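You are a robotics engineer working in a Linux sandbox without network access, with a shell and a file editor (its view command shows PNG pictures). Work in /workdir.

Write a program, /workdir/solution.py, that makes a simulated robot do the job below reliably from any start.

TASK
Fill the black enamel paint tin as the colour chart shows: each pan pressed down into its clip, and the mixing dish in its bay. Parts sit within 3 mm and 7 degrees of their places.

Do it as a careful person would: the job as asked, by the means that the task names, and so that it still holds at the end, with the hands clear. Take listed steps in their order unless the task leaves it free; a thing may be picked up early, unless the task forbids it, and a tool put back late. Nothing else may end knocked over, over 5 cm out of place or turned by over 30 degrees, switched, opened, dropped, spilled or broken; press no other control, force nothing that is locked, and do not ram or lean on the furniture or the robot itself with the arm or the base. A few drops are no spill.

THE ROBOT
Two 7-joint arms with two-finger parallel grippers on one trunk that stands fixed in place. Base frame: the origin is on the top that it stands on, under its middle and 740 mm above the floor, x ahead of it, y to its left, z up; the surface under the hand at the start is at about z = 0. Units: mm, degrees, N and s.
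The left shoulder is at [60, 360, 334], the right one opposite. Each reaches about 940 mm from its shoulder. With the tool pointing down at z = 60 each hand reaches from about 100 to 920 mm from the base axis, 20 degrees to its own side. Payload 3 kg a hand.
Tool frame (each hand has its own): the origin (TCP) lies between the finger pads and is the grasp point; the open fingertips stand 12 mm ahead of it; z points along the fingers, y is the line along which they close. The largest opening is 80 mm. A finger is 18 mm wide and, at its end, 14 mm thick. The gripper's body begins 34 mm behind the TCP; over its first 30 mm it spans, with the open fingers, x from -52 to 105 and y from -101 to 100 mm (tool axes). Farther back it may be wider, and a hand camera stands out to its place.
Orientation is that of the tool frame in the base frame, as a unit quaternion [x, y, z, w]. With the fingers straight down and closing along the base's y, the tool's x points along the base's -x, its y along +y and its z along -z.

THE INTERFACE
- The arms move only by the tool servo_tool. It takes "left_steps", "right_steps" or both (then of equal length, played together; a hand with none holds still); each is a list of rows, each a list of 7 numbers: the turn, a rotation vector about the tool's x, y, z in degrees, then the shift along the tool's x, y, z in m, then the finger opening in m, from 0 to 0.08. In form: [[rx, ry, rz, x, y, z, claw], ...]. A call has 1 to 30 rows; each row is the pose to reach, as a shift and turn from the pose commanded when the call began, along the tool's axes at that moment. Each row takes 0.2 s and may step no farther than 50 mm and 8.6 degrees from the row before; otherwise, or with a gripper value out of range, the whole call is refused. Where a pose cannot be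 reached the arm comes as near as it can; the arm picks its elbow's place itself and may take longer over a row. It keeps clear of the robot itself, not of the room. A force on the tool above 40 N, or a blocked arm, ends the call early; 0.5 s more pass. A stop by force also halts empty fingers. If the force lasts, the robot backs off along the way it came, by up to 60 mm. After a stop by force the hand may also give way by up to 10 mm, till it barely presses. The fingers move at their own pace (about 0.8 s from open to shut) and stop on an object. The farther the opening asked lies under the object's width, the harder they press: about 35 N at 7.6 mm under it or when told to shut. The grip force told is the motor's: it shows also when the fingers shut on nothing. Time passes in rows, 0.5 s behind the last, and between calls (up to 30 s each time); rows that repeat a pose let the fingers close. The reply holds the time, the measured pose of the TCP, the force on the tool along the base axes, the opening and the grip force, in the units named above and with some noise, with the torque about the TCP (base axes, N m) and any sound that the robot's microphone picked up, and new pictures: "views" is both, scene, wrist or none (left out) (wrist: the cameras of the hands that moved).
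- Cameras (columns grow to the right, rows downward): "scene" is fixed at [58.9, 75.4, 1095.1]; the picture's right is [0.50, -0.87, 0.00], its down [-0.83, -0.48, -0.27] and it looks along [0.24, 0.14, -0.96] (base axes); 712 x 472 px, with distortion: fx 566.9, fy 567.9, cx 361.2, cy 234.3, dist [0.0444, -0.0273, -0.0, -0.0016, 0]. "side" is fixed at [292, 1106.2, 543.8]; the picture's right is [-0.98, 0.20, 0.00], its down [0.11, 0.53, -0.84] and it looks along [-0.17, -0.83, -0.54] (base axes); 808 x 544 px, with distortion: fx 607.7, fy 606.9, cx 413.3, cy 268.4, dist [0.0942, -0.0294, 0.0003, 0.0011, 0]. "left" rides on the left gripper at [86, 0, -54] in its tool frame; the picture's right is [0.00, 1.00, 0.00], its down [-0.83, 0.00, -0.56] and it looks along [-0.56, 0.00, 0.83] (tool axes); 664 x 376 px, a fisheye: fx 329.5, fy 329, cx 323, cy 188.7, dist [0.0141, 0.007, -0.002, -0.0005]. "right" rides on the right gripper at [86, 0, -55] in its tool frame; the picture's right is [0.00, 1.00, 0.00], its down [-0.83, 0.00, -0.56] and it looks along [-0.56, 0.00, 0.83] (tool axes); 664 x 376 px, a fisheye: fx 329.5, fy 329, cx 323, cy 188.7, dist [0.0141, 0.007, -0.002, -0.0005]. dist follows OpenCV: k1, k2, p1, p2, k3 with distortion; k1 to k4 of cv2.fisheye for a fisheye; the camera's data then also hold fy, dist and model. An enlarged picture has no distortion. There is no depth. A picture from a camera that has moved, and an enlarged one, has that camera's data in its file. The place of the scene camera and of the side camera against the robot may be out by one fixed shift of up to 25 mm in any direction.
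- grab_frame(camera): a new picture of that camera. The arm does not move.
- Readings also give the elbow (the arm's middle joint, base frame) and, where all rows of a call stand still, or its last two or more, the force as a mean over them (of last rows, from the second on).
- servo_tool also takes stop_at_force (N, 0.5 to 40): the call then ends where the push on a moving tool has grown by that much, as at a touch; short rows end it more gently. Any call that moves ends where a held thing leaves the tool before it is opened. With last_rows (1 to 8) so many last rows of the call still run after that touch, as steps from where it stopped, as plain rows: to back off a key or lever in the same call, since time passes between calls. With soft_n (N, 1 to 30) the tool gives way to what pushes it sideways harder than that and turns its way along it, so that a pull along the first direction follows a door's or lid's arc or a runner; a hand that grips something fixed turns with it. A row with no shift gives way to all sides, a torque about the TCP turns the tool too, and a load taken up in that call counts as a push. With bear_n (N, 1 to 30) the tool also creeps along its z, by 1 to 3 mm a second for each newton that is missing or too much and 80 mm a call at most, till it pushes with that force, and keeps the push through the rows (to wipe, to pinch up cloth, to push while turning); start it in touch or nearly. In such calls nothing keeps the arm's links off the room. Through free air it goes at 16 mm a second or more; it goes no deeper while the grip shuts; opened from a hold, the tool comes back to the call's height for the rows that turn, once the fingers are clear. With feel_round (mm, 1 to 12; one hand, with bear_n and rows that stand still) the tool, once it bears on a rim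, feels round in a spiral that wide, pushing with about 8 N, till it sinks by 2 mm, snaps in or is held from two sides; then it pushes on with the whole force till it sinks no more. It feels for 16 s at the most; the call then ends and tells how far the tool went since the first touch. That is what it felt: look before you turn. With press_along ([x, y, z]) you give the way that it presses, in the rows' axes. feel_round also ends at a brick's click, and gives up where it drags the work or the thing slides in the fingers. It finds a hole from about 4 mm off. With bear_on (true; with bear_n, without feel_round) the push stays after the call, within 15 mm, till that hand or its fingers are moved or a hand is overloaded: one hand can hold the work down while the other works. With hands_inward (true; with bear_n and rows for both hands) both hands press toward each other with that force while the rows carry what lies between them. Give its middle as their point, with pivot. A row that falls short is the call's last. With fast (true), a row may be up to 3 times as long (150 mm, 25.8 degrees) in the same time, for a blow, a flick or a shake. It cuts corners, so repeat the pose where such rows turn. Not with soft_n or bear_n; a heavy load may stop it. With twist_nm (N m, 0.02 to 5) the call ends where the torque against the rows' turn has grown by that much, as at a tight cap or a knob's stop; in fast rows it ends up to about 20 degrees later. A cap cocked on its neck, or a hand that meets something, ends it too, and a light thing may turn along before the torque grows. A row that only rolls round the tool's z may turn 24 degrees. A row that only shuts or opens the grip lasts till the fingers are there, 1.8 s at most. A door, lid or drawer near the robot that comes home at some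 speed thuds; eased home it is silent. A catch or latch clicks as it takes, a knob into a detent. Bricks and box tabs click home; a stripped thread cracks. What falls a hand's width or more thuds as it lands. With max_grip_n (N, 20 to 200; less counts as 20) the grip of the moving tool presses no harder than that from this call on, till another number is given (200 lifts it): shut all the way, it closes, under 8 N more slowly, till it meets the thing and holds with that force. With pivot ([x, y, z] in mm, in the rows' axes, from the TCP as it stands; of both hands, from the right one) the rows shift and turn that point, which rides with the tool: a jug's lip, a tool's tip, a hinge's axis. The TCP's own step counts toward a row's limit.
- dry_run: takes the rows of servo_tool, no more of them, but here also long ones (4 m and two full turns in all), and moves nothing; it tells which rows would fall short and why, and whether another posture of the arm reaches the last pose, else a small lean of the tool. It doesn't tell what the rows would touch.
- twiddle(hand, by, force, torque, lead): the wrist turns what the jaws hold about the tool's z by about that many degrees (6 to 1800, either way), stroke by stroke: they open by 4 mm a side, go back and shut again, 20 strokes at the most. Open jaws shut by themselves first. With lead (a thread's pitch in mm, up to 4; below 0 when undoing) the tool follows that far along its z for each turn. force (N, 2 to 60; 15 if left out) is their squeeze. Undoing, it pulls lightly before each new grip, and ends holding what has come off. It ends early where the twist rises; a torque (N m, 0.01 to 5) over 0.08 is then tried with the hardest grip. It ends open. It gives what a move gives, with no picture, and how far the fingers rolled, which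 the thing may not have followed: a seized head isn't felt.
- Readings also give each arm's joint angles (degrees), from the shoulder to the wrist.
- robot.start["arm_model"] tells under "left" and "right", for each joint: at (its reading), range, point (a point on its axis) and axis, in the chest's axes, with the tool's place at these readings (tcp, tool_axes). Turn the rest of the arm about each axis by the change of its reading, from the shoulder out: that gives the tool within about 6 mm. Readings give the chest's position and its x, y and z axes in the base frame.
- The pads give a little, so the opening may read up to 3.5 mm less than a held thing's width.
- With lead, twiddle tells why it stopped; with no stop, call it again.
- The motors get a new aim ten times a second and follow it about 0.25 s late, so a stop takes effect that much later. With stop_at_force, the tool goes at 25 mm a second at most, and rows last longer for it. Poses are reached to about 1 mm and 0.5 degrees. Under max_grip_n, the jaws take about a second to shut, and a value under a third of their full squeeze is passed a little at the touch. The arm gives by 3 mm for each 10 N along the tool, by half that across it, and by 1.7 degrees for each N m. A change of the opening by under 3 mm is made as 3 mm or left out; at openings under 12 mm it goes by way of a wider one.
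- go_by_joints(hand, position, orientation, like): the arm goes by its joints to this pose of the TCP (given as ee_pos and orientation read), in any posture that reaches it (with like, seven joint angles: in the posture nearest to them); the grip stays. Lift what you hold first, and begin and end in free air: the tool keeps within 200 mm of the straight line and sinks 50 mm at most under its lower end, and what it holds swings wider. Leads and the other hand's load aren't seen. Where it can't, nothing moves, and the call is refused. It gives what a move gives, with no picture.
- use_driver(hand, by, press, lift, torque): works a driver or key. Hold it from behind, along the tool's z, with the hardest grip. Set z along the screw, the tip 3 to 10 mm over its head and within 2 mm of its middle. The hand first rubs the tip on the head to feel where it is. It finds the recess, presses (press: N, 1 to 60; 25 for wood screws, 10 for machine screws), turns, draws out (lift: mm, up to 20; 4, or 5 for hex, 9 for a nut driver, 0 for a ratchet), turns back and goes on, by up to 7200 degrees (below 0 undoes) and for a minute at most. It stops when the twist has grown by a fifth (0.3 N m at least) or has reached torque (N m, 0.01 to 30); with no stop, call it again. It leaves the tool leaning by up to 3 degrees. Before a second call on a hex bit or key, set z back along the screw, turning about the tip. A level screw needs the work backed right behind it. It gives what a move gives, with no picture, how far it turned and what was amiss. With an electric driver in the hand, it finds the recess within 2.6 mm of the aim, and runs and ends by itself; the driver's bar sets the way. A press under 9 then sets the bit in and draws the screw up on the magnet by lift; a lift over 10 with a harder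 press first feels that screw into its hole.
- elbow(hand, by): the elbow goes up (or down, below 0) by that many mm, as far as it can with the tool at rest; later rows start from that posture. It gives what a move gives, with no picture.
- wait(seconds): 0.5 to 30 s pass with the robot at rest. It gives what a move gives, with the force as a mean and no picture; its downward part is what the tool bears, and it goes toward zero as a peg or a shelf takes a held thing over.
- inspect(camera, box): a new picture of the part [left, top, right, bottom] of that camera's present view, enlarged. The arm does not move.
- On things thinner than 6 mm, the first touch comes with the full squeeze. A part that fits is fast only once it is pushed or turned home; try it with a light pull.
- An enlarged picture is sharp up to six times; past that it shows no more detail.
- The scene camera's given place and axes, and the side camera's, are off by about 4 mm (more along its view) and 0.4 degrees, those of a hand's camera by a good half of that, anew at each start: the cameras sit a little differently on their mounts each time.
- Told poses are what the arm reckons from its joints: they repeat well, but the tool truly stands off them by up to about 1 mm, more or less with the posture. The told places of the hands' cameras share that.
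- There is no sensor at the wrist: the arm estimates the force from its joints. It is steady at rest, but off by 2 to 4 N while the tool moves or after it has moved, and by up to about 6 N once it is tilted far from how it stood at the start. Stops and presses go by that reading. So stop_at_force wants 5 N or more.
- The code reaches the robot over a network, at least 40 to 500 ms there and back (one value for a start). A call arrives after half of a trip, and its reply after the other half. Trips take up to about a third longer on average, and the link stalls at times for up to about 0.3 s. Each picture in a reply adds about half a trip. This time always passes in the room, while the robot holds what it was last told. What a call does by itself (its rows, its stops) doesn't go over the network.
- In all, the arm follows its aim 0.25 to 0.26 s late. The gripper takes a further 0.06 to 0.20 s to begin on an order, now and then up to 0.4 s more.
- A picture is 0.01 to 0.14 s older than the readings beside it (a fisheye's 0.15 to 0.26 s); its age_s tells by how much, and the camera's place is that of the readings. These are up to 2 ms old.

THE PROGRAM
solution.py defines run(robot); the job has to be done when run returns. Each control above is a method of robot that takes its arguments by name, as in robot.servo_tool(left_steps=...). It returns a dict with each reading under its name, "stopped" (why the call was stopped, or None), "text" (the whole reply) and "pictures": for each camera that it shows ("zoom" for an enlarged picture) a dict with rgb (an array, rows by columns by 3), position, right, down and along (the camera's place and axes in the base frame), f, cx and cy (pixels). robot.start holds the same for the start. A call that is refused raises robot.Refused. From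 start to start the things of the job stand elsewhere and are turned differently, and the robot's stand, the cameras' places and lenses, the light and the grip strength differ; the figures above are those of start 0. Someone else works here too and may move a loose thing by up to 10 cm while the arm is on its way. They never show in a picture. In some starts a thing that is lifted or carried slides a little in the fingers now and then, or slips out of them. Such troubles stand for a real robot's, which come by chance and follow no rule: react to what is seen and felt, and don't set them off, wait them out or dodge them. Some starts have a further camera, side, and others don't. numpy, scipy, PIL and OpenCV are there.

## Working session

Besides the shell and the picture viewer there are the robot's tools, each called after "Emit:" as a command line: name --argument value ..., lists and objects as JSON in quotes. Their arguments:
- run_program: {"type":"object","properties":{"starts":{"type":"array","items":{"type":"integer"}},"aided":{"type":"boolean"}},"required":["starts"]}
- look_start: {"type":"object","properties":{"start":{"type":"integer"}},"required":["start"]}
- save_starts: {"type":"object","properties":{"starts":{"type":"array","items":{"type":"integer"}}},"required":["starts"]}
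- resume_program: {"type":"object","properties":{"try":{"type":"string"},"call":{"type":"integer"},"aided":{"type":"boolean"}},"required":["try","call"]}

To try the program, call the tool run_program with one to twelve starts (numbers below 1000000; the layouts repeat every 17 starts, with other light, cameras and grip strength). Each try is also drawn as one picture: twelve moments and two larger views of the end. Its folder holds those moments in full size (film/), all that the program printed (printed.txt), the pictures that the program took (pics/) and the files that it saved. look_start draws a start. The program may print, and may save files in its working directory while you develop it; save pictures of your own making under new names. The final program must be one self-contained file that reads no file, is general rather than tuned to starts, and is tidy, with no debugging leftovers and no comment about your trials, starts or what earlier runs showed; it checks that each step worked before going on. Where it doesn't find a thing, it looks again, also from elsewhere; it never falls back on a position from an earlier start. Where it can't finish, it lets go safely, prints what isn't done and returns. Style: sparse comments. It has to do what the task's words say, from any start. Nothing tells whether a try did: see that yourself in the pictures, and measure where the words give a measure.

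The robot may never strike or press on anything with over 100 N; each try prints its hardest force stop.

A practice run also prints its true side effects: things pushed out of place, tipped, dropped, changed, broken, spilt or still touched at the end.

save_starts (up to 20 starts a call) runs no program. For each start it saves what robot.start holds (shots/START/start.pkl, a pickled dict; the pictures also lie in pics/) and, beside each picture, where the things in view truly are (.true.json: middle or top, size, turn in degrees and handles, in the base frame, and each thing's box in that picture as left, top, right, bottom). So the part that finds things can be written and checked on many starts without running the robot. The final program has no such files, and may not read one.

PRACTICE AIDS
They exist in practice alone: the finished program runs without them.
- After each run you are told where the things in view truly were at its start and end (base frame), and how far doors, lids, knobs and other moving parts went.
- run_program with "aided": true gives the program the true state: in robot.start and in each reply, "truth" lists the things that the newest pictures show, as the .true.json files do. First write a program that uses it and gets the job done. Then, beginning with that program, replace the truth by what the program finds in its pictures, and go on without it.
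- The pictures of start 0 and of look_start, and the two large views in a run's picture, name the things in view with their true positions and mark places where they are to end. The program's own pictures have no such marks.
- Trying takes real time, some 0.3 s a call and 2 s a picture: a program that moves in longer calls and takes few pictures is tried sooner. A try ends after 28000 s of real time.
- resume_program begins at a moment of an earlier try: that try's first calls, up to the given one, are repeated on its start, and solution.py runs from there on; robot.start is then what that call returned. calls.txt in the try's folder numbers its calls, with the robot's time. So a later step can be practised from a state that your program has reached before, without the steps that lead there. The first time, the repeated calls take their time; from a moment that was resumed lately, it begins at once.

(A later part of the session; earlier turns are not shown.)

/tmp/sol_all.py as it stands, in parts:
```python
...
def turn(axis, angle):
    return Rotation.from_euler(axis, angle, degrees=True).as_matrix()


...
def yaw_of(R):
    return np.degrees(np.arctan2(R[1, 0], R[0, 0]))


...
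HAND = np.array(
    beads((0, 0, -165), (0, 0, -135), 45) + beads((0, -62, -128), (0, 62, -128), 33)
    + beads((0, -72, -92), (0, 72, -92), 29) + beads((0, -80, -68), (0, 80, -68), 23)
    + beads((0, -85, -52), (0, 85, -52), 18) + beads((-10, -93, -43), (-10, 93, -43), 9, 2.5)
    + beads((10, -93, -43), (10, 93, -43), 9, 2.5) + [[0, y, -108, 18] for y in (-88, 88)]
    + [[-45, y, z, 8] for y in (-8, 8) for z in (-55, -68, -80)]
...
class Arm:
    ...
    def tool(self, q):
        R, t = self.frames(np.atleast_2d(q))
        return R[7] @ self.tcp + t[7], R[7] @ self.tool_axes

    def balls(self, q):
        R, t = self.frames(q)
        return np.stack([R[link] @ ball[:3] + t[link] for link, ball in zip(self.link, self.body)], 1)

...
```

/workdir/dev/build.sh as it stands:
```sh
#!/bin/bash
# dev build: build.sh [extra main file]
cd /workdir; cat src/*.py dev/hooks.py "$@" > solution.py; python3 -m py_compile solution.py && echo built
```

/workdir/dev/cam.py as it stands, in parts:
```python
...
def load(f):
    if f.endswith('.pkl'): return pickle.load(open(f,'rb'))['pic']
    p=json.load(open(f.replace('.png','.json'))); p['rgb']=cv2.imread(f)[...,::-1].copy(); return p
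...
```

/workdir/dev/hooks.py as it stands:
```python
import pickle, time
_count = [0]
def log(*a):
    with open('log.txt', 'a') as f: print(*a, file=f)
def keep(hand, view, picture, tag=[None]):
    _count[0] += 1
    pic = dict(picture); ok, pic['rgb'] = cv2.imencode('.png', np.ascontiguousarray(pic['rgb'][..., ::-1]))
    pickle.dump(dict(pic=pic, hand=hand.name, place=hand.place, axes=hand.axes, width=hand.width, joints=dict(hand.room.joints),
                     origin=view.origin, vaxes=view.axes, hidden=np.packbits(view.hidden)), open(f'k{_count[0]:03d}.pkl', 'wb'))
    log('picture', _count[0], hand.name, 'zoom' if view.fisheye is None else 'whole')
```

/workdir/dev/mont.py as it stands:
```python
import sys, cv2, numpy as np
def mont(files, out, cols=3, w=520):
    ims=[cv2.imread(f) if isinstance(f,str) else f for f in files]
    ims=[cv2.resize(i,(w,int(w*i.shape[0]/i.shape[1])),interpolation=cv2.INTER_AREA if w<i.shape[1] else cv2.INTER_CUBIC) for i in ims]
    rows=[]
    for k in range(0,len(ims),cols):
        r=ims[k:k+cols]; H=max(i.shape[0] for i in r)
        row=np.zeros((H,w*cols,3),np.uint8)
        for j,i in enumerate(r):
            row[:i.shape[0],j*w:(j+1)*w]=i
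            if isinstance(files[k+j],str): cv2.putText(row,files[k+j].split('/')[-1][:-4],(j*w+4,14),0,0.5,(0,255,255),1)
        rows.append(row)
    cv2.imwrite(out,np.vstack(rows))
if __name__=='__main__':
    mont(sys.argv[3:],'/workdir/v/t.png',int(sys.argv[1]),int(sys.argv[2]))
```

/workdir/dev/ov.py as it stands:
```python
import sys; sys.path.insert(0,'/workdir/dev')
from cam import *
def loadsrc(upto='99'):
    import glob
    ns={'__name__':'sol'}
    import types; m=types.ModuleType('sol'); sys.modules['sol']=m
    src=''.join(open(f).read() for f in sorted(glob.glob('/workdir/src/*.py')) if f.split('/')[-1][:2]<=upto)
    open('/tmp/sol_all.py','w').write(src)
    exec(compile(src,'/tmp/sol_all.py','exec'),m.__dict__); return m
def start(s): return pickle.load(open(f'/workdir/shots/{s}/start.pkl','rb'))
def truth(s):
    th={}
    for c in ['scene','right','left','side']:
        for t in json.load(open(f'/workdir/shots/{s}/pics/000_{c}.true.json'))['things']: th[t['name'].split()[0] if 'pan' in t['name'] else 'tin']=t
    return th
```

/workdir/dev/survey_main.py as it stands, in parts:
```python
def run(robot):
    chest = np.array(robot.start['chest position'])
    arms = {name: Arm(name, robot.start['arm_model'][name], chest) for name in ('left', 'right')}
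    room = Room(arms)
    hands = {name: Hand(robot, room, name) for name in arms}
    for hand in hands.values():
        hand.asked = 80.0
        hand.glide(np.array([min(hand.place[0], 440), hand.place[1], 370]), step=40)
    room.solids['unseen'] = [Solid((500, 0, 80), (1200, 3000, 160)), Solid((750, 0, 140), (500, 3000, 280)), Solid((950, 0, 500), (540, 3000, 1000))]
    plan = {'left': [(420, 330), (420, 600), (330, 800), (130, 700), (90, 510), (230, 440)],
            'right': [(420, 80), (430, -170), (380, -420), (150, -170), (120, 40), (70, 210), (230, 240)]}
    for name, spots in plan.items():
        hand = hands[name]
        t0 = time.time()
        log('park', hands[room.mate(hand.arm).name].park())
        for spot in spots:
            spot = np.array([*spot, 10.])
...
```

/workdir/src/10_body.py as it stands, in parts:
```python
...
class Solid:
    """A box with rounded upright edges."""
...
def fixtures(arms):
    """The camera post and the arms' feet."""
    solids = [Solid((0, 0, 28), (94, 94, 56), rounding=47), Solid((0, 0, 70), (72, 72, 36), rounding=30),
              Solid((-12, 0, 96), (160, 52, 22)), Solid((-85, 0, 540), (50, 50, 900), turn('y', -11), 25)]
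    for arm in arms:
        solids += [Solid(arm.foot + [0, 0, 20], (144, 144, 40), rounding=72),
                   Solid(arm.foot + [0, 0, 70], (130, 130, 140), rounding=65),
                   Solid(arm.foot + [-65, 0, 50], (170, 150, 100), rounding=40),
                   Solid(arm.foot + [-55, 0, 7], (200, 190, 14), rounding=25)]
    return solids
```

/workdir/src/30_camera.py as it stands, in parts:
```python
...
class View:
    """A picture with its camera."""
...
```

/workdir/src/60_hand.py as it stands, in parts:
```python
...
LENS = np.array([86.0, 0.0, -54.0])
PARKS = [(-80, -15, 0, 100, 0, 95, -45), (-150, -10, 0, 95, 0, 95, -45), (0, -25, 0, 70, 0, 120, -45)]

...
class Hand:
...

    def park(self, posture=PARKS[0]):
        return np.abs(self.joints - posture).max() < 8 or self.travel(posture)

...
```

View /workdir/v/t.png

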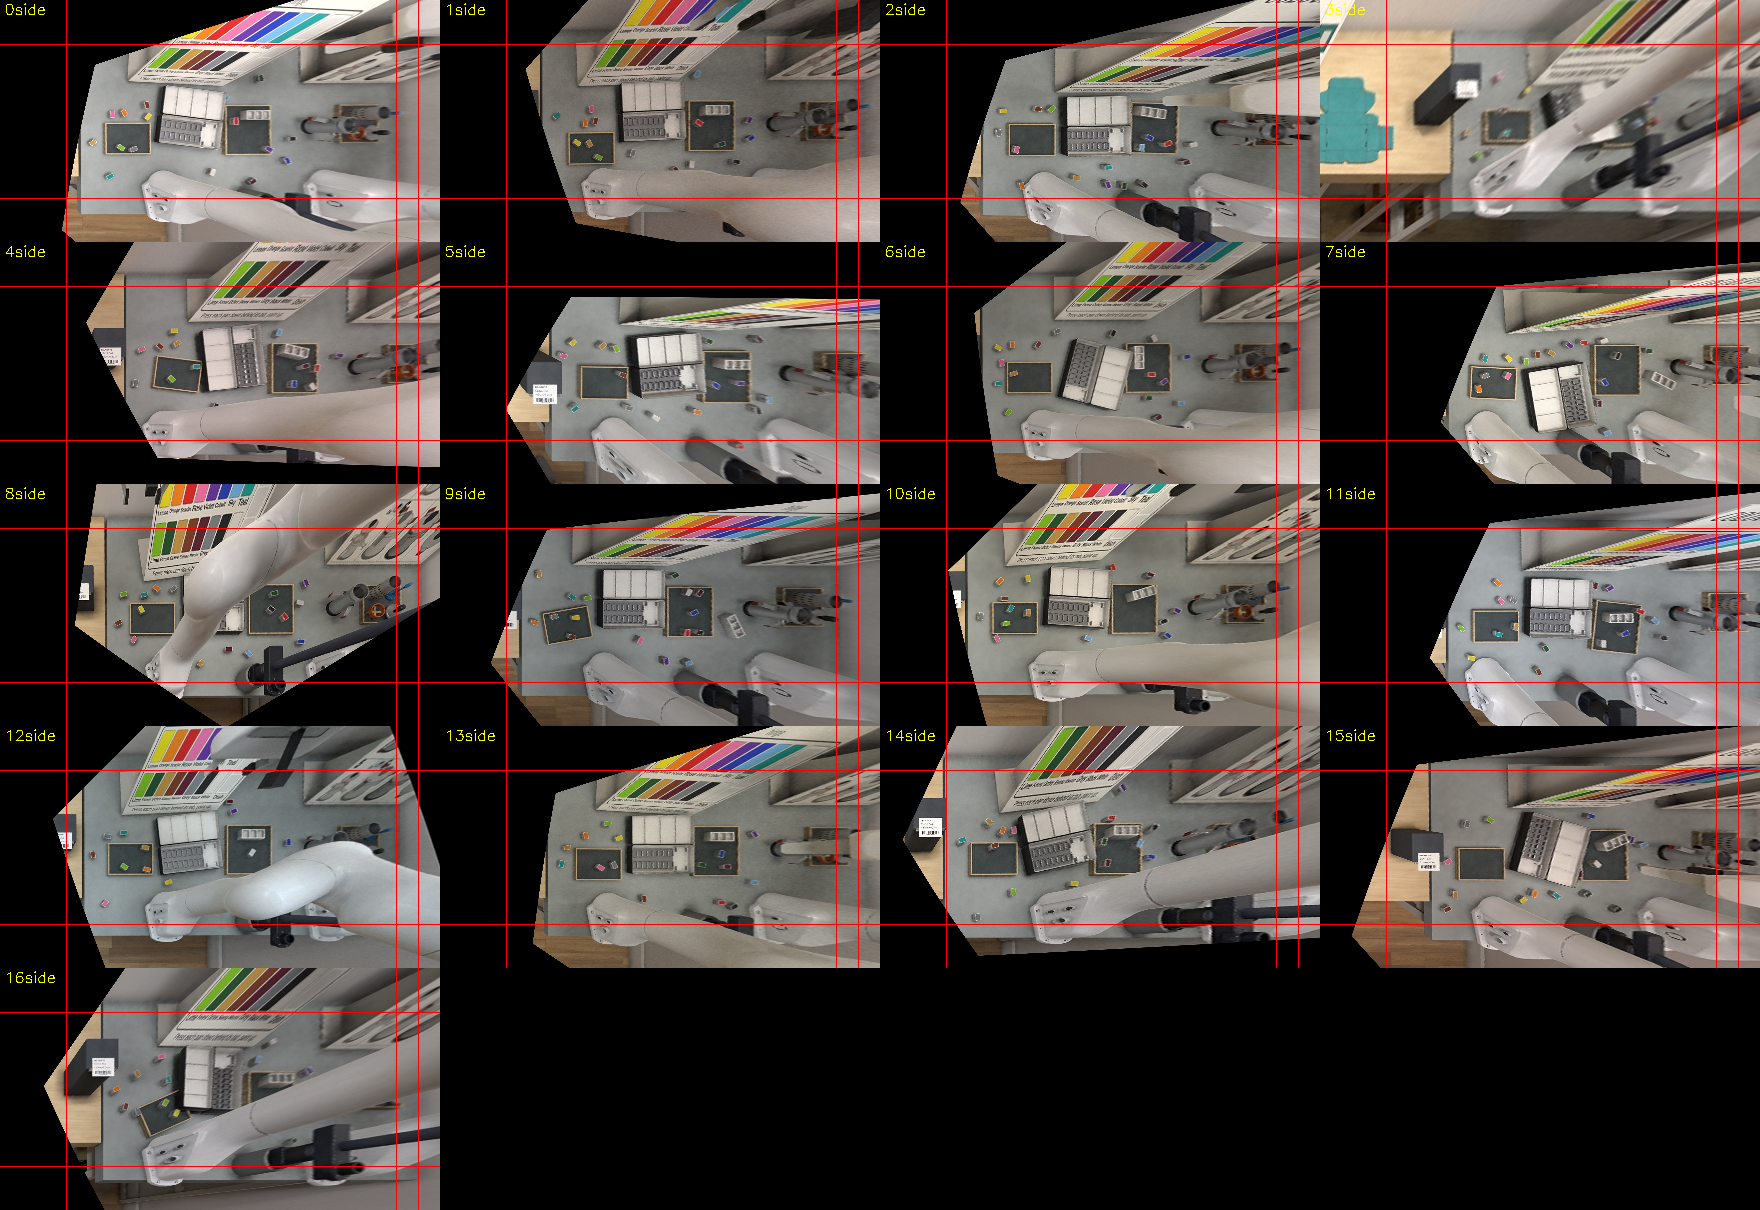

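```bash
cd /workdir
cat > /tmp/a.py <<'E'
import sys; sys.path.insert(0,'dev')
from ov import *
S=loadsrc('20')
st=start(0)
arms={h:S.Arm(h,st['arm_model'][h],np.array(st['chest position'])) for h in ('left','right')}
print(arms['left'].low,arms['left'].high)
for q in [(0,-35,0,100,0,115,-45),(0,-30,0,90,0,120,0),(-15,-30,0,90,0,120,0),(-15,-40,0,110,0,110,0),(0,-20,0,80,0,120,0),(-15,-45,0,120,0,105,0)]:
    a=arms['right']; q=np.array([q],float); p,R=a.tool(q); b=a.balls(q)[0]
    hb=p+S.HAND[:,:3]@R[0].T
    allp=np.r_[b,hb]; r=np.r_[a.body[:,3],S.HAND[:,3]]
    print(q[0],p.round(),S.yaw_of(R[0]).round(),(allp-r[:,None]).min(0).round(),(allp+r[:,None]).max(0).round())
for s in range(17):
    st=start(s); print(s,np.round(st['left_ee_pos']),np.round(st['right_ee_pos']),np.round(st['pictures']['scene']['position']), st['left_gripper_width'])
E
python3 /tmp/a.py
```

```text
[-164.  -99. -164.    6. -164.  -33. -209.] [164.  99. 164. 174. 164. 179. 119.]
[  0. -35.   0. 100.   0. 115. -45.] [[ 347. -360.  670.]] -135.0 [-135. -489.  112.] [ 429. -230.  963.]
[  0. -30.   0.  90.   0. 120.   0.] [[ 353. -360.  705.]] -180.0 [-118. -489.  112.] [ 406. -230.  998.]
[-15. -30.   0.  90.   0. 120.   0.] [[ 343. -436.  705.]] 165.0 [-113. -539.  112.] [ 396. -228.  998.]
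[-15. -40.   0. 110.   0. 110.   0.] [[ 331. -433.  631.]] 165.0 [-147. -536.  112.] [ 385. -215.  924.]
[  0. -20.   0.  80.   0. 120.   0.] [[ 409. -360.  716.]] -180.0 [ -80. -489.  112.] [ 462. -230. 1009.]
[-15. -45.   0. 120.   0. 105.   0.] [[ 323. -430.  588.]] 165.0 [-170. -533.  112.] [ 377. -208.  881.]
0 [438. 484. 346.] [480.  68. 254.] [  59.   75. 1095.] 79.9
1 [391. 459. 292.] [637.  72. 284.] [  53.   -0. 1021.] 80.0
2 [426. 461. 263.] [542.  47. 333.] [  62.  -51. 1038.] 80.0
3 [392. 548. 251.] [559.  69. 321.] [ 120.  130. 1078.] 80.1
4 [446. 490. 333.] [525. -33. 340.] [ 170.  112. 1088.] 80.0
5 [345. 440. 304.] [606.  46. 238.] [-97.  29. 865.] 80.2
6 [456. 494. 320.] [525.  86. 307.] [  48.   68. 1074.] 80.0
7 [470. 469. 347.] [524.  15. 257.] [  29.  207. 1096.] 79.9
8 [392. 546. 241.] [569. 115. 319.] [ 102.   84. 1093.] 80.1
9 [317. 455. 337.] [556.  66. 300.] [  66.  -16. 1066.] 80.2
10 [421. 518. 273.] [524.  56. 246.] [  98.  -38. 1035.] 80.0
11 [329. 450. 324.] [507.  83. 338.] [-107.  106. 1054.] 80.1
12 [339. 495. 330.] [596.   2. 296.] [ 489. -507.  726.] 80.2
13 [303. 427. 343.] [484.  33. 317.] [ -42.   43. 1073.] 80.0
14 [360. 485. 329.] [533.  23. 259.] [  67.  646. 1385.] 79.9
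15 [397. 542. 293.] [555.  76. 284.] [  59.   70. 1155.] 79.9
16 [402. 502. 245.] [514.  73. 251.] [ 139.   70. 1090.] 80.0
```

```bash
cd /workdir && python3 - <<'E'
import re
s=open('src/60_hand.py').read()
s=s.replace("PARKS = [(-80, -15, 0, 100, 0, 95, -45), (-150, -10, 0, 95, 0, 95, -45), (0, -25, 0, 70, 0, 120, -45)]","PARK = np.array([0, -35, 0, 105, 0, 110, -45.0])")
s=s.replace("posture=PARKS[0]","posture=PARK")
open('src/60_hand.py','w').write(s)
s=open('src/10_body.py').read()
s=s.replace('''    """The camera post and the arms' feet."""''','''    """The camera post, the arms' feet, and the bounds of the workplace ahead and to the right."""''')
s=s.replace("turn('y', -11), 25)]","turn('y', -11), 25),\n              Solid((1185, 0, 500), (1000, 4000, 3000)), Solid((0, -1100, 500), (4000, 1000, 3000))]")
open('src/10_body.py','w').write(s)
s=open('dev/survey_main.py').read()
s=s.replace(", Solid((950, 0, 500), (540, 3000, 1000))]","]").replace("Solid((750, 0, 140), (500, 3000, 280))","Solid((750, 0, 145), (500, 3000, 290))")
open('dev/survey_main.py','w').write(s)
E
dev/build.sh dev/survey_main.py
```

```text
built
```

Emit:
run_program --starts '[0,14]'

```text
start 0: the program ran to its end; ended at 97 s after 85 calls; force stops 0; side effects: none; picture: runs/008_start0/film.png
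truly, at the start (base frame, mm): black enamel paint tin middle [301.0, 264.0, 11.0], turned -97.0 degrees; lemon watercolour pan middle [371.0, 437.0, 6.0], turned -129.0 degrees; orange watercolour pan middle [387.0, 541.0, 6.0], turned 117.0 degrees; scarlet watercolour pan middle [348.0, 63.0, 12.0], turned -91.0 degrees; rose watercolour pan middle [382.0, 592.0, 6.0], turned -86.0 degrees; violet watercolour pan middle [226.0, -80.0, 12.0], turned -26.0 degrees; cobalt watercolour pan middle [174.0, -173.0, 6.0], turned -64.0 degrees; sky watercolour pan middle [448.0, 95.0, 6.0], turned -129.0 degrees; teal watercolour pan middle [108.0, 605.0, 6.0], turned -154.0 degrees; lime watercolour pan middle [236.0, 562.0, 12.0], turned -33.0 degrees; forest watercolour pan middle [537.0, -60.0, 6.0], turned -81.0 degrees; ochre watercolour pan middle [258.0, 679.0, 6.0], turned 36.0 degrees; sienna watercolour pan middle [422.0, 441.0, 6.0], turned -78.0 degrees; maroon watercolour pan middle [83.0, -21.0, 6.0], turned -144.0 degrees; grey watercolour pan middle [229.0, 507.0, 12.0], turned -160.0 degrees; black watercolour pan middle [270.0, -196.0, 6.0], turned -174.0 degrees
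truly, at the end (base frame, mm): black enamel paint tin middle [301.0, 264.0, 11.0], turned -97.0 degrees; lemon watercolour pan middle [371.0, 437.0, 6.0], turned -129.0 degrees; orange watercolour pan middle [387.0, 541.0, 6.0], turned 117.0 degrees; scarlet watercolour pan middle [348.0, 63.0, 12.0], turned -91.0 degrees; rose watercolour pan middle [382.0, 592.0, 6.0], turned -86.0 degrees; violet watercolour pan middle [226.0, -80.0, 12.0], turned -26.0 degrees; cobalt watercolour pan middle [174.0, -173.0, 6.0], turned -64.0 degrees; sky watercolour pan middle [448.0, 95.0, 6.0], turned -129.0 degrees; teal watercolour pan middle [108.0, 605.0, 6.0], turned -154.0 degrees; lime watercolour pan middle [236.0, 562.0, 12.0], turned -33.0 degrees; forest watercolour pan middle [537.0, -60.0, 6.0], turned -81.0 degrees; ochre watercolour pan middle [258.0, 679.0, 6.0], turned 36.0 degrees; sienna watercolour pan middle [422.0, 441.0, 6.0], turned -78.0 degrees; maroon watercolour pan middle [83.0, -21.0, 6.0], turned -144.0 degrees; grey watercolour pan middle [229.0, 507.0, 12.0], turned -160.0 degrees; black watercolour pan middle [270.0, -196.0, 6.0], turned -174.0 degrees

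start 14: the program ran to its end; ended at 95 s after 85 calls; force stops 0; side effects: none; picture: runs/008_start14/film.png
truly, at the start (base frame, mm): black enamel paint tin middle [292.0, 357.0, 11.0], turned -78.0 degrees; lemon watercolour pan middle [164.0, 286.0, 6.0], turned 176.0 degrees; orange watercolour pan middle [393.0, 590.0, 6.0], turned -109.0 degrees; scarlet watercolour pan middle [444.0, 129.0, 6.0], turned 1.0 degrees; rose watercolour pan middle [394.0, 541.0, 6.0], turned -81.0 degrees; violet watercolour pan middle [574.0, 79.0, 6.0], turned -54.0 degrees; cobalt watercolour pan middle [277.0, -37.0, 6.0], turned -8.0 degrees; sky watercolour pan middle [326.0, 31.0, 12.0], turned -112.0 degrees; teal watercolour pan middle [353.0, 763.0, 6.0], turned 18.0 degrees; lime watercolour pan middle [130.0, 544.0, 6.0], turned -82.0 degrees; forest watercolour pan middle [336.0, 177.0, 12.0], turned 75.0 degrees; ochre watercolour pan middle [431.0, 648.0, 6.0], turned 140.0 degrees; sienna watercolour pan middle [322.0, 632.0, 12.0], turned -164.0 degrees; maroon watercolour pan middle [246.0, 163.0, 12.0], turned -101.0 degrees; grey watercolour pan middle [22.0, 696.0, 6.0], turned -84.0 degrees; black watercolour pan middle [401.0, -50.0, 6.0], turned -123.0 degrees
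truly, at the end (base frame, mm): black enamel paint tin middle [292.0, 357.0, 11.0], turned -78.0 degrees; lemon watercolour pan middle [164.0, 286.0, 6.0], turned 176.0 degrees; orange watercolour pan middle [393.0, 590.0, 6.0], turned -109.0 degrees; scarlet watercolour pan middle [444.0, 129.0, 6.0], turned 1.0 degrees; rose watercolour pan middle [394.0, 541.0, 6.0], turned -81.0 degrees; violet watercolour pan middle [574.0, 79.0, 6.0], turned -54.0 degrees; cobalt watercolour pan middle [277.0, -37.0, 6.0], turned -8.0 degrees; sky watercolour pan middle [326.0, 31.0, 12.0], turned -112.0 degrees; teal watercolour pan middle [353.0, 763.0, 6.0], turned 18.0 degrees; lime watercolour pan middle [130.0, 544.0, 6.0], turned -82.0 degrees; forest watercolour pan middle [336.0, 177.0, 12.0], turned 75.0 degrees; ochre watercolour pan middle [431.0, 648.0, 6.0], turned 140.0 degrees; sienna watercolour pan middle [322.0, 632.0, 12.0], turned -164.0 degrees; maroon watercolour pan middle [246.0, 163.0, 12.0], turned -101.0 degrees; grey watercolour pan middle [22.0, 696.0, 6.0], turned -84.0 degrees; black watercolour pan middle [401.0, -50.0, 6.0], turned -123.0 degrees
```

```bash
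cd /workdir && grep -v "^hop\|^picture" runs/008_start0/log.txt; cat > dev/kv.py <<'E'
import sys; sys.path.insert(0,'/workdir/dev')
from ov import *
from mont import mont
import glob
def kload(S,f):
    d=pickle.load(open(f,'rb')); p=d['pic']; p['rgb']=cv2.imdecode(p['rgb'],1)[...,::-1].copy()
    v=S.View(p); v.hidden=np.unpackbits(d['hidden'])[:v.hidden.size].reshape(v.hidden.shape); v.d=d; v.f=f
    v.origin,v.axes=d['origin'],d['vaxes']
    return v
def kall(S,run): return [kload(S,f) for f in sorted(glob.glob(f'/workdir/runs/{run}/k*.pkl'))]
def show(v):
    im=v.rgb.copy(); c,_=cv2.findContours(v.hidden,cv2.RETR_LIST,cv2.CHAIN_APPROX_NONE); cv2.drawContours(im,c,-1,(255,0,255),1)
    cv2.putText(im,v.f.split('/')[-1][:-4]+v.d['hand'][0],(4,24),0,.8,(255,255,0),2)
    return im[...,::-1]
if __name__=='__main__':
    S=loadsrc('30'); run=sys.argv[1]; cols=int(sys.argv[2]); w=int(sys.argv[3])
    ks=eval(sys.argv[4])
    mont([show(kload(S,f'/workdir/runs/{run}/k{k:03d}.pkl')) for k in ks],'/workdir/v/t.png',cols,w)
E
python3 dev/kv.py 008_start0 4 450 "range(1,40,3)"; cp v/t.png v/t2.png; python3 dev/kv.py 008_start0 5 360 "range(2,40,3)"
```

```text
park True
spot [420. 330.  10.] 3.0 3.207953453063965
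spot [420. 600.  10.] 3.8 9.835851669311523
spot [330. 800.  10.] 1.3 14.159420013427734
spot [130. 700.  10.] 1.5 19.17884111404419
spot [ 90. 510.  10.] 5.7 23.34488320350647
spot [230. 440.  10.] 3.2 27.584962844848633
park True
spot [420.  80.  10.] 2.7 3.7136781215667725
spot [ 430. -170.   10.] 3.1 8.652584552764893
spot [ 380. -420.   10.] 2.1 13.837379932403564
spot [ 150. -170.   10.] 3.0 19.00528883934021
spot [120.  40.  10.] 1.2 23.06564950942993
refused right [ 70.  -0.   8. 129.  31.  48.  88.] it found no way there; nothing moved
refused right [135.  -0. -56. 129.  31.  48.  88.] it found no way there; nothing moved
refused right [ 143.  -18.  -56.  145.  -32.   24. -158.] it found no way there; nothing moved
refused right [ -15.   40.  104.  141.  -64.   41. -138.] it found no way there; nothing moved
no view [ 70. 210.  10.]
spot [230. 240.  10.] 4.2 43.81843972206116Traceback (most recent call last):
  File "/workdir/dev/kv.py", line 18, in <module>
    mont([show(kload(S,f'/workdir/runs/{run}/k{k:03d}.pkl')) for k in ks],'/workdir/v/t.png',cols,w)
               ~~~~~^^^^^^^^^^^^^^^^^^^^^^^^^^^^^^^^^^^^^^^
  File "/workdir/dev/kv.py", line 6, in kload
    d=pickle.load(open(f,'rb')); p=d['pic']; p['rgb']=cv2.imdecode(p['rgb'],1)[...,::-1].copy()
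                  ~~~~^^^^^^^^
FileNotFoundError: [Errno 2] No such file or directory: '/workdir/runs/008_start0/k037.pkl'
Traceback (most recent call last):
  File "/workdir/dev/kv.py", line 18, in <module>
    mont([show(kload(S,f'/workdir/runs/{run}/k{k:03d}.pkl')) for k in ks],'/workdir/v/t.png',cols,w)
               ~~~~~^^^^^^^^^^^^^^^^^^^^^^^^^^^^^^^^^^^^^^^
  File "/workdir/dev/kv.py", line 6, in kload
    d=pickle.load(open(f,'rb')); p=d['pic']; p['rgb']=cv2.imdecode(p['rgb'],1)[...,::-1].copy()
                  ~~~~^^^^^^^^
FileNotFoundError: [Errno 2] No such file or directory: '/workdir/runs/008_start0/k038.pkl'
```

View /workdir/v/t2.png

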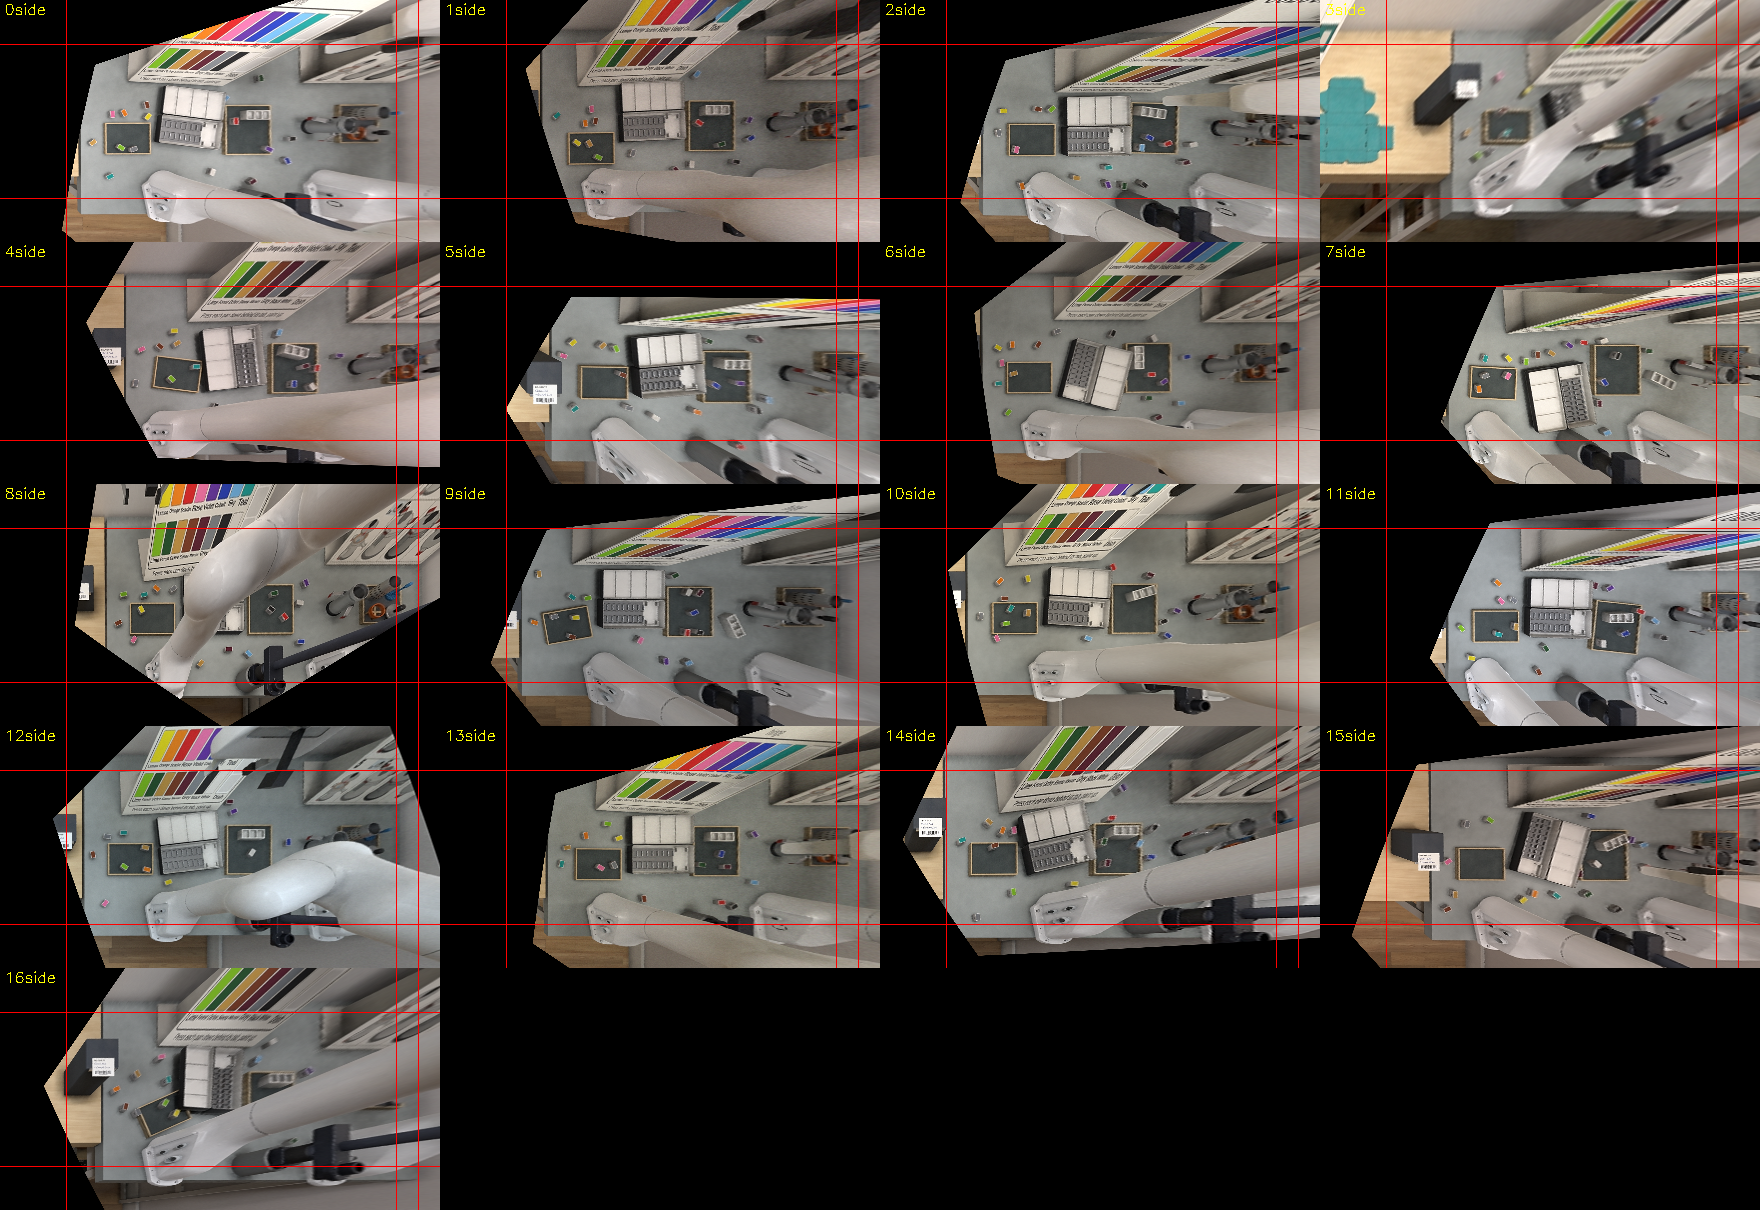

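View /workdir/v/t.png

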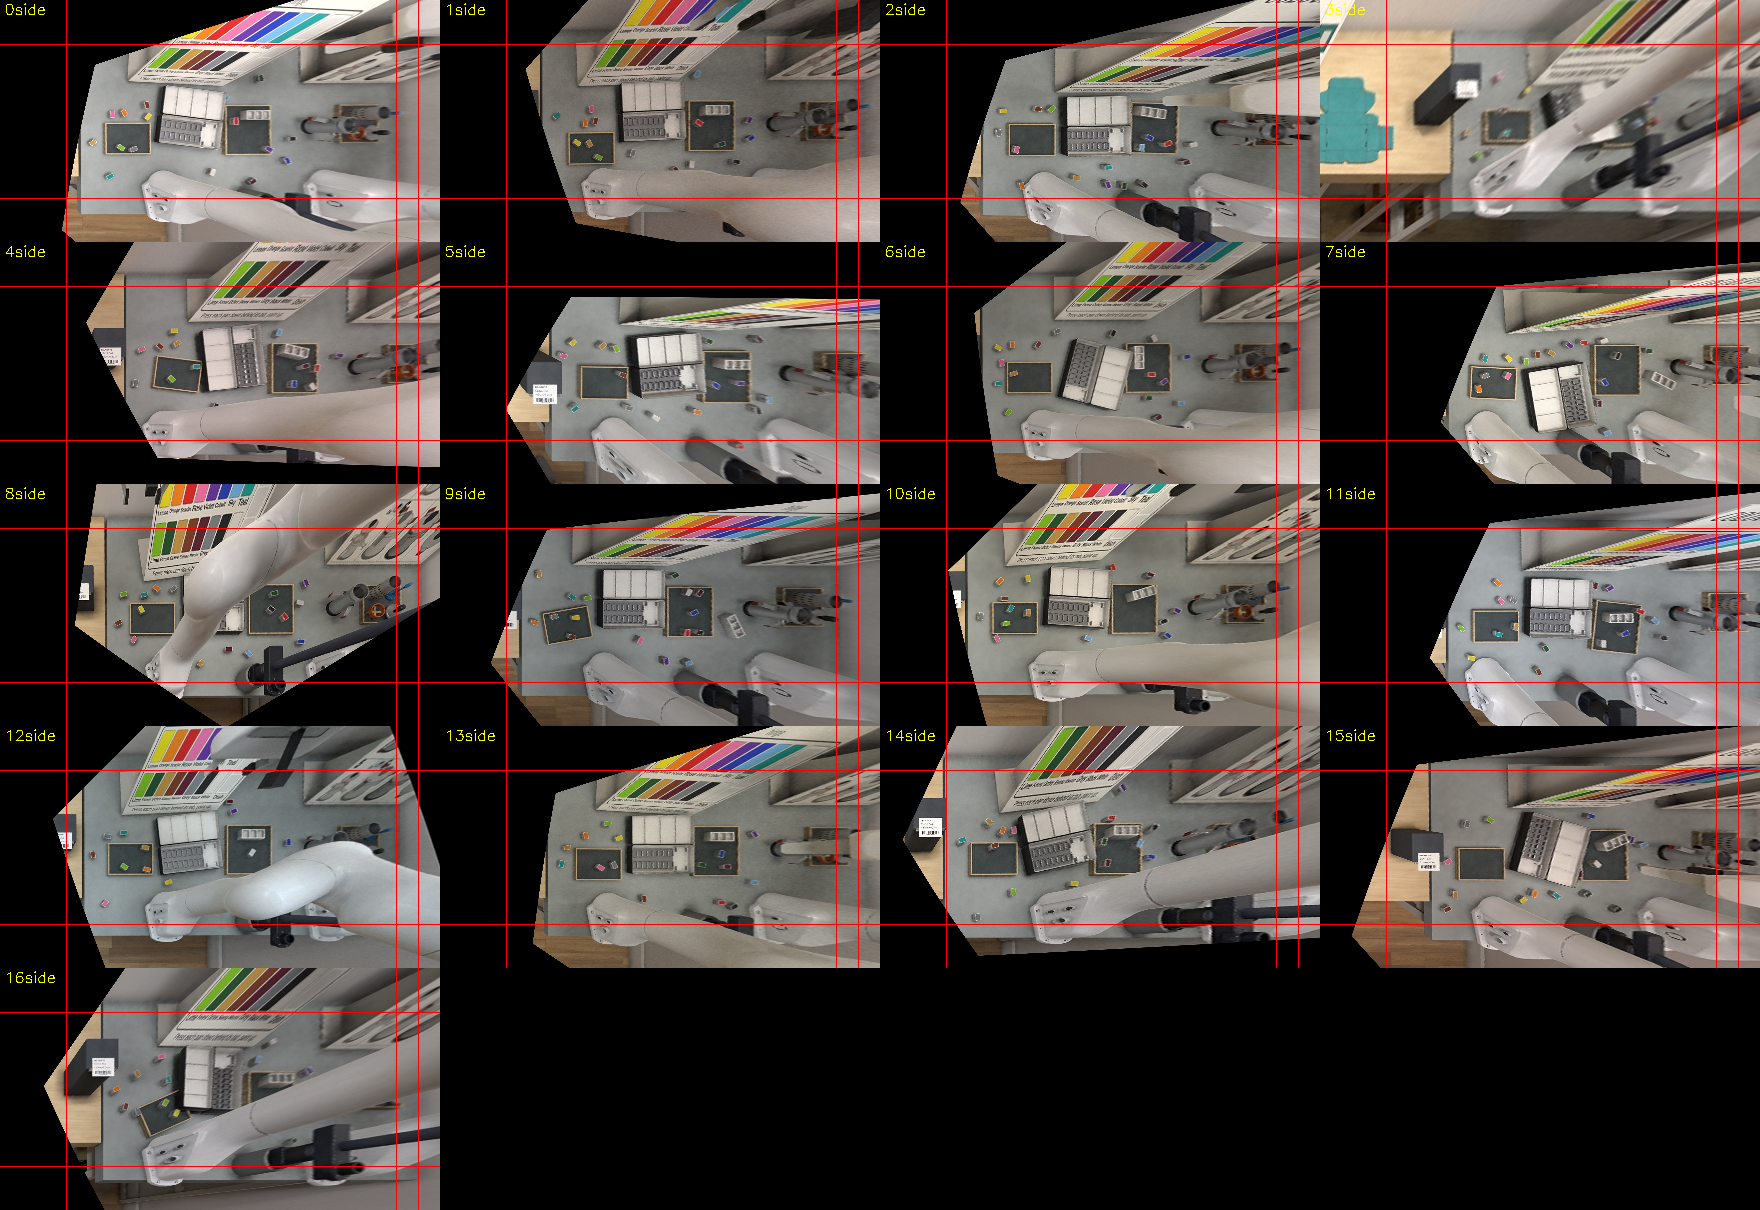

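```bash
cd /workdir && python3 dev/kv.py 008_start0 4 450 "range(1,37,3)"; cp v/t.png v/t2.png; python3 dev/kv.py 008_start0 4 380 "range(2,37,3)"; grep -v "^picture" runs/008_start0/log.txt | tail -22 | cut -c1-170
```

```text
spot [120.  40.  10.] 1.2 23.06564950942993
hop right [175.  97. 286.] [ 76.   4.   2. 118.  -5.  82. -11.] [-1.  0.  1.  0.  0. -0.  0.] 63.7 None
hop right [130. 143. 355.] [ 73.  -2.   5. 117.  13.  76.  41.] [ 2.  0. -1. -0. -0.  0.  0.] 66.3 None
hop right [119. 182. 356.] [ 70.  -5.   8. 124.  28.  57.  93.] [ 2.  0. -2.  0.  0. -0.  0.] 68.4 None
refused right [ 70.  -0.   8. 129.  31.  48.  88.] it found no way there; nothing moved
hop right [118. 183. 320.] [103.  -3. -25. 126.  30.  52.  91.] [-5.  0.  5. -0.  0. -0. -0.] 70.4 None
refused right [135.  -0. -56. 129.  31.  48.  88.] it found no way there; nothing moved
hop right [120. 163. 328.] [119. -12. -36. 135.  -2.  41. -34.] [-7.  1.  7. -0.  3.  0. -2.] 74.6 None
hop right [ 70. 153. 316.] [ 141.  -22.  -53.  143.  -33.   29. -158.] [-3.  1.  3.  0.  2. -1. -2.] 78.4 None
refused right [ 143.  -18.  -56.  145.  -32.   24. -158.] it found no way there; nothing moved
hop right [153. 190. 386.] [  96.  -13.  -14.  135.  -35.   30. -156.] [-2.  0.  2.  0.  1. -0. -0.] 81.5 None
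hop right [224. 221. 391.] [  53.   -5.   23.  126.  -39.   31. -152.] [ 1.  0. -1. -0. -0.  0.  0.] 83.5 None
hop right [305. 239. 406.] [  11.    2.   59.  117.  -43.   33. -149.] [ 2.  0. -2. -0. -0.  0.  0.] 85.5 None
hop right [160. 297. 434.] [  -2.   26.   89.  114.  -27.   31. -148.] [-0.  1.  0. -0. -2.  0.  1.] 87.3 None
hop right [131. 294. 478.] [  -4.   45.   98.  116.  -61.   25. -129.] [-0. -0. -0. -0.  0. -0. -0.] 88.9 None
refused right [ -15.   40.  104.  141.  -64.   41. -138.] it found no way there; nothing moved
no view [ 70. 210.  10.]
hop right [371. 338. 304.] [  20.   39.   51.   99.  -43.   19. -133.] [-0.  0.  0.  0. -0. -0.  0.] 91.8 None
hop right [217. 162. 210.] [  66.    5.    7.  137.  -21.   24. -152.] [-3.  0.  3.  0. -0.  0.  0.] 93.9 None
hop right [202. 191. 286.] [  79.   -1.   -3.  135.  -16.   23. -151.] [-16.   0.  16.  -0.   0.   0.  -0.] 95.1 None
spot [230. 240.  10.] 4.2 43.81843972206116
hop right [249. 164. 286.] [  61.   -3.    9.  138.  -10.   22. -161.] [-0.  0.  0.  0.  0. -0. -0.] 96.8 None
```

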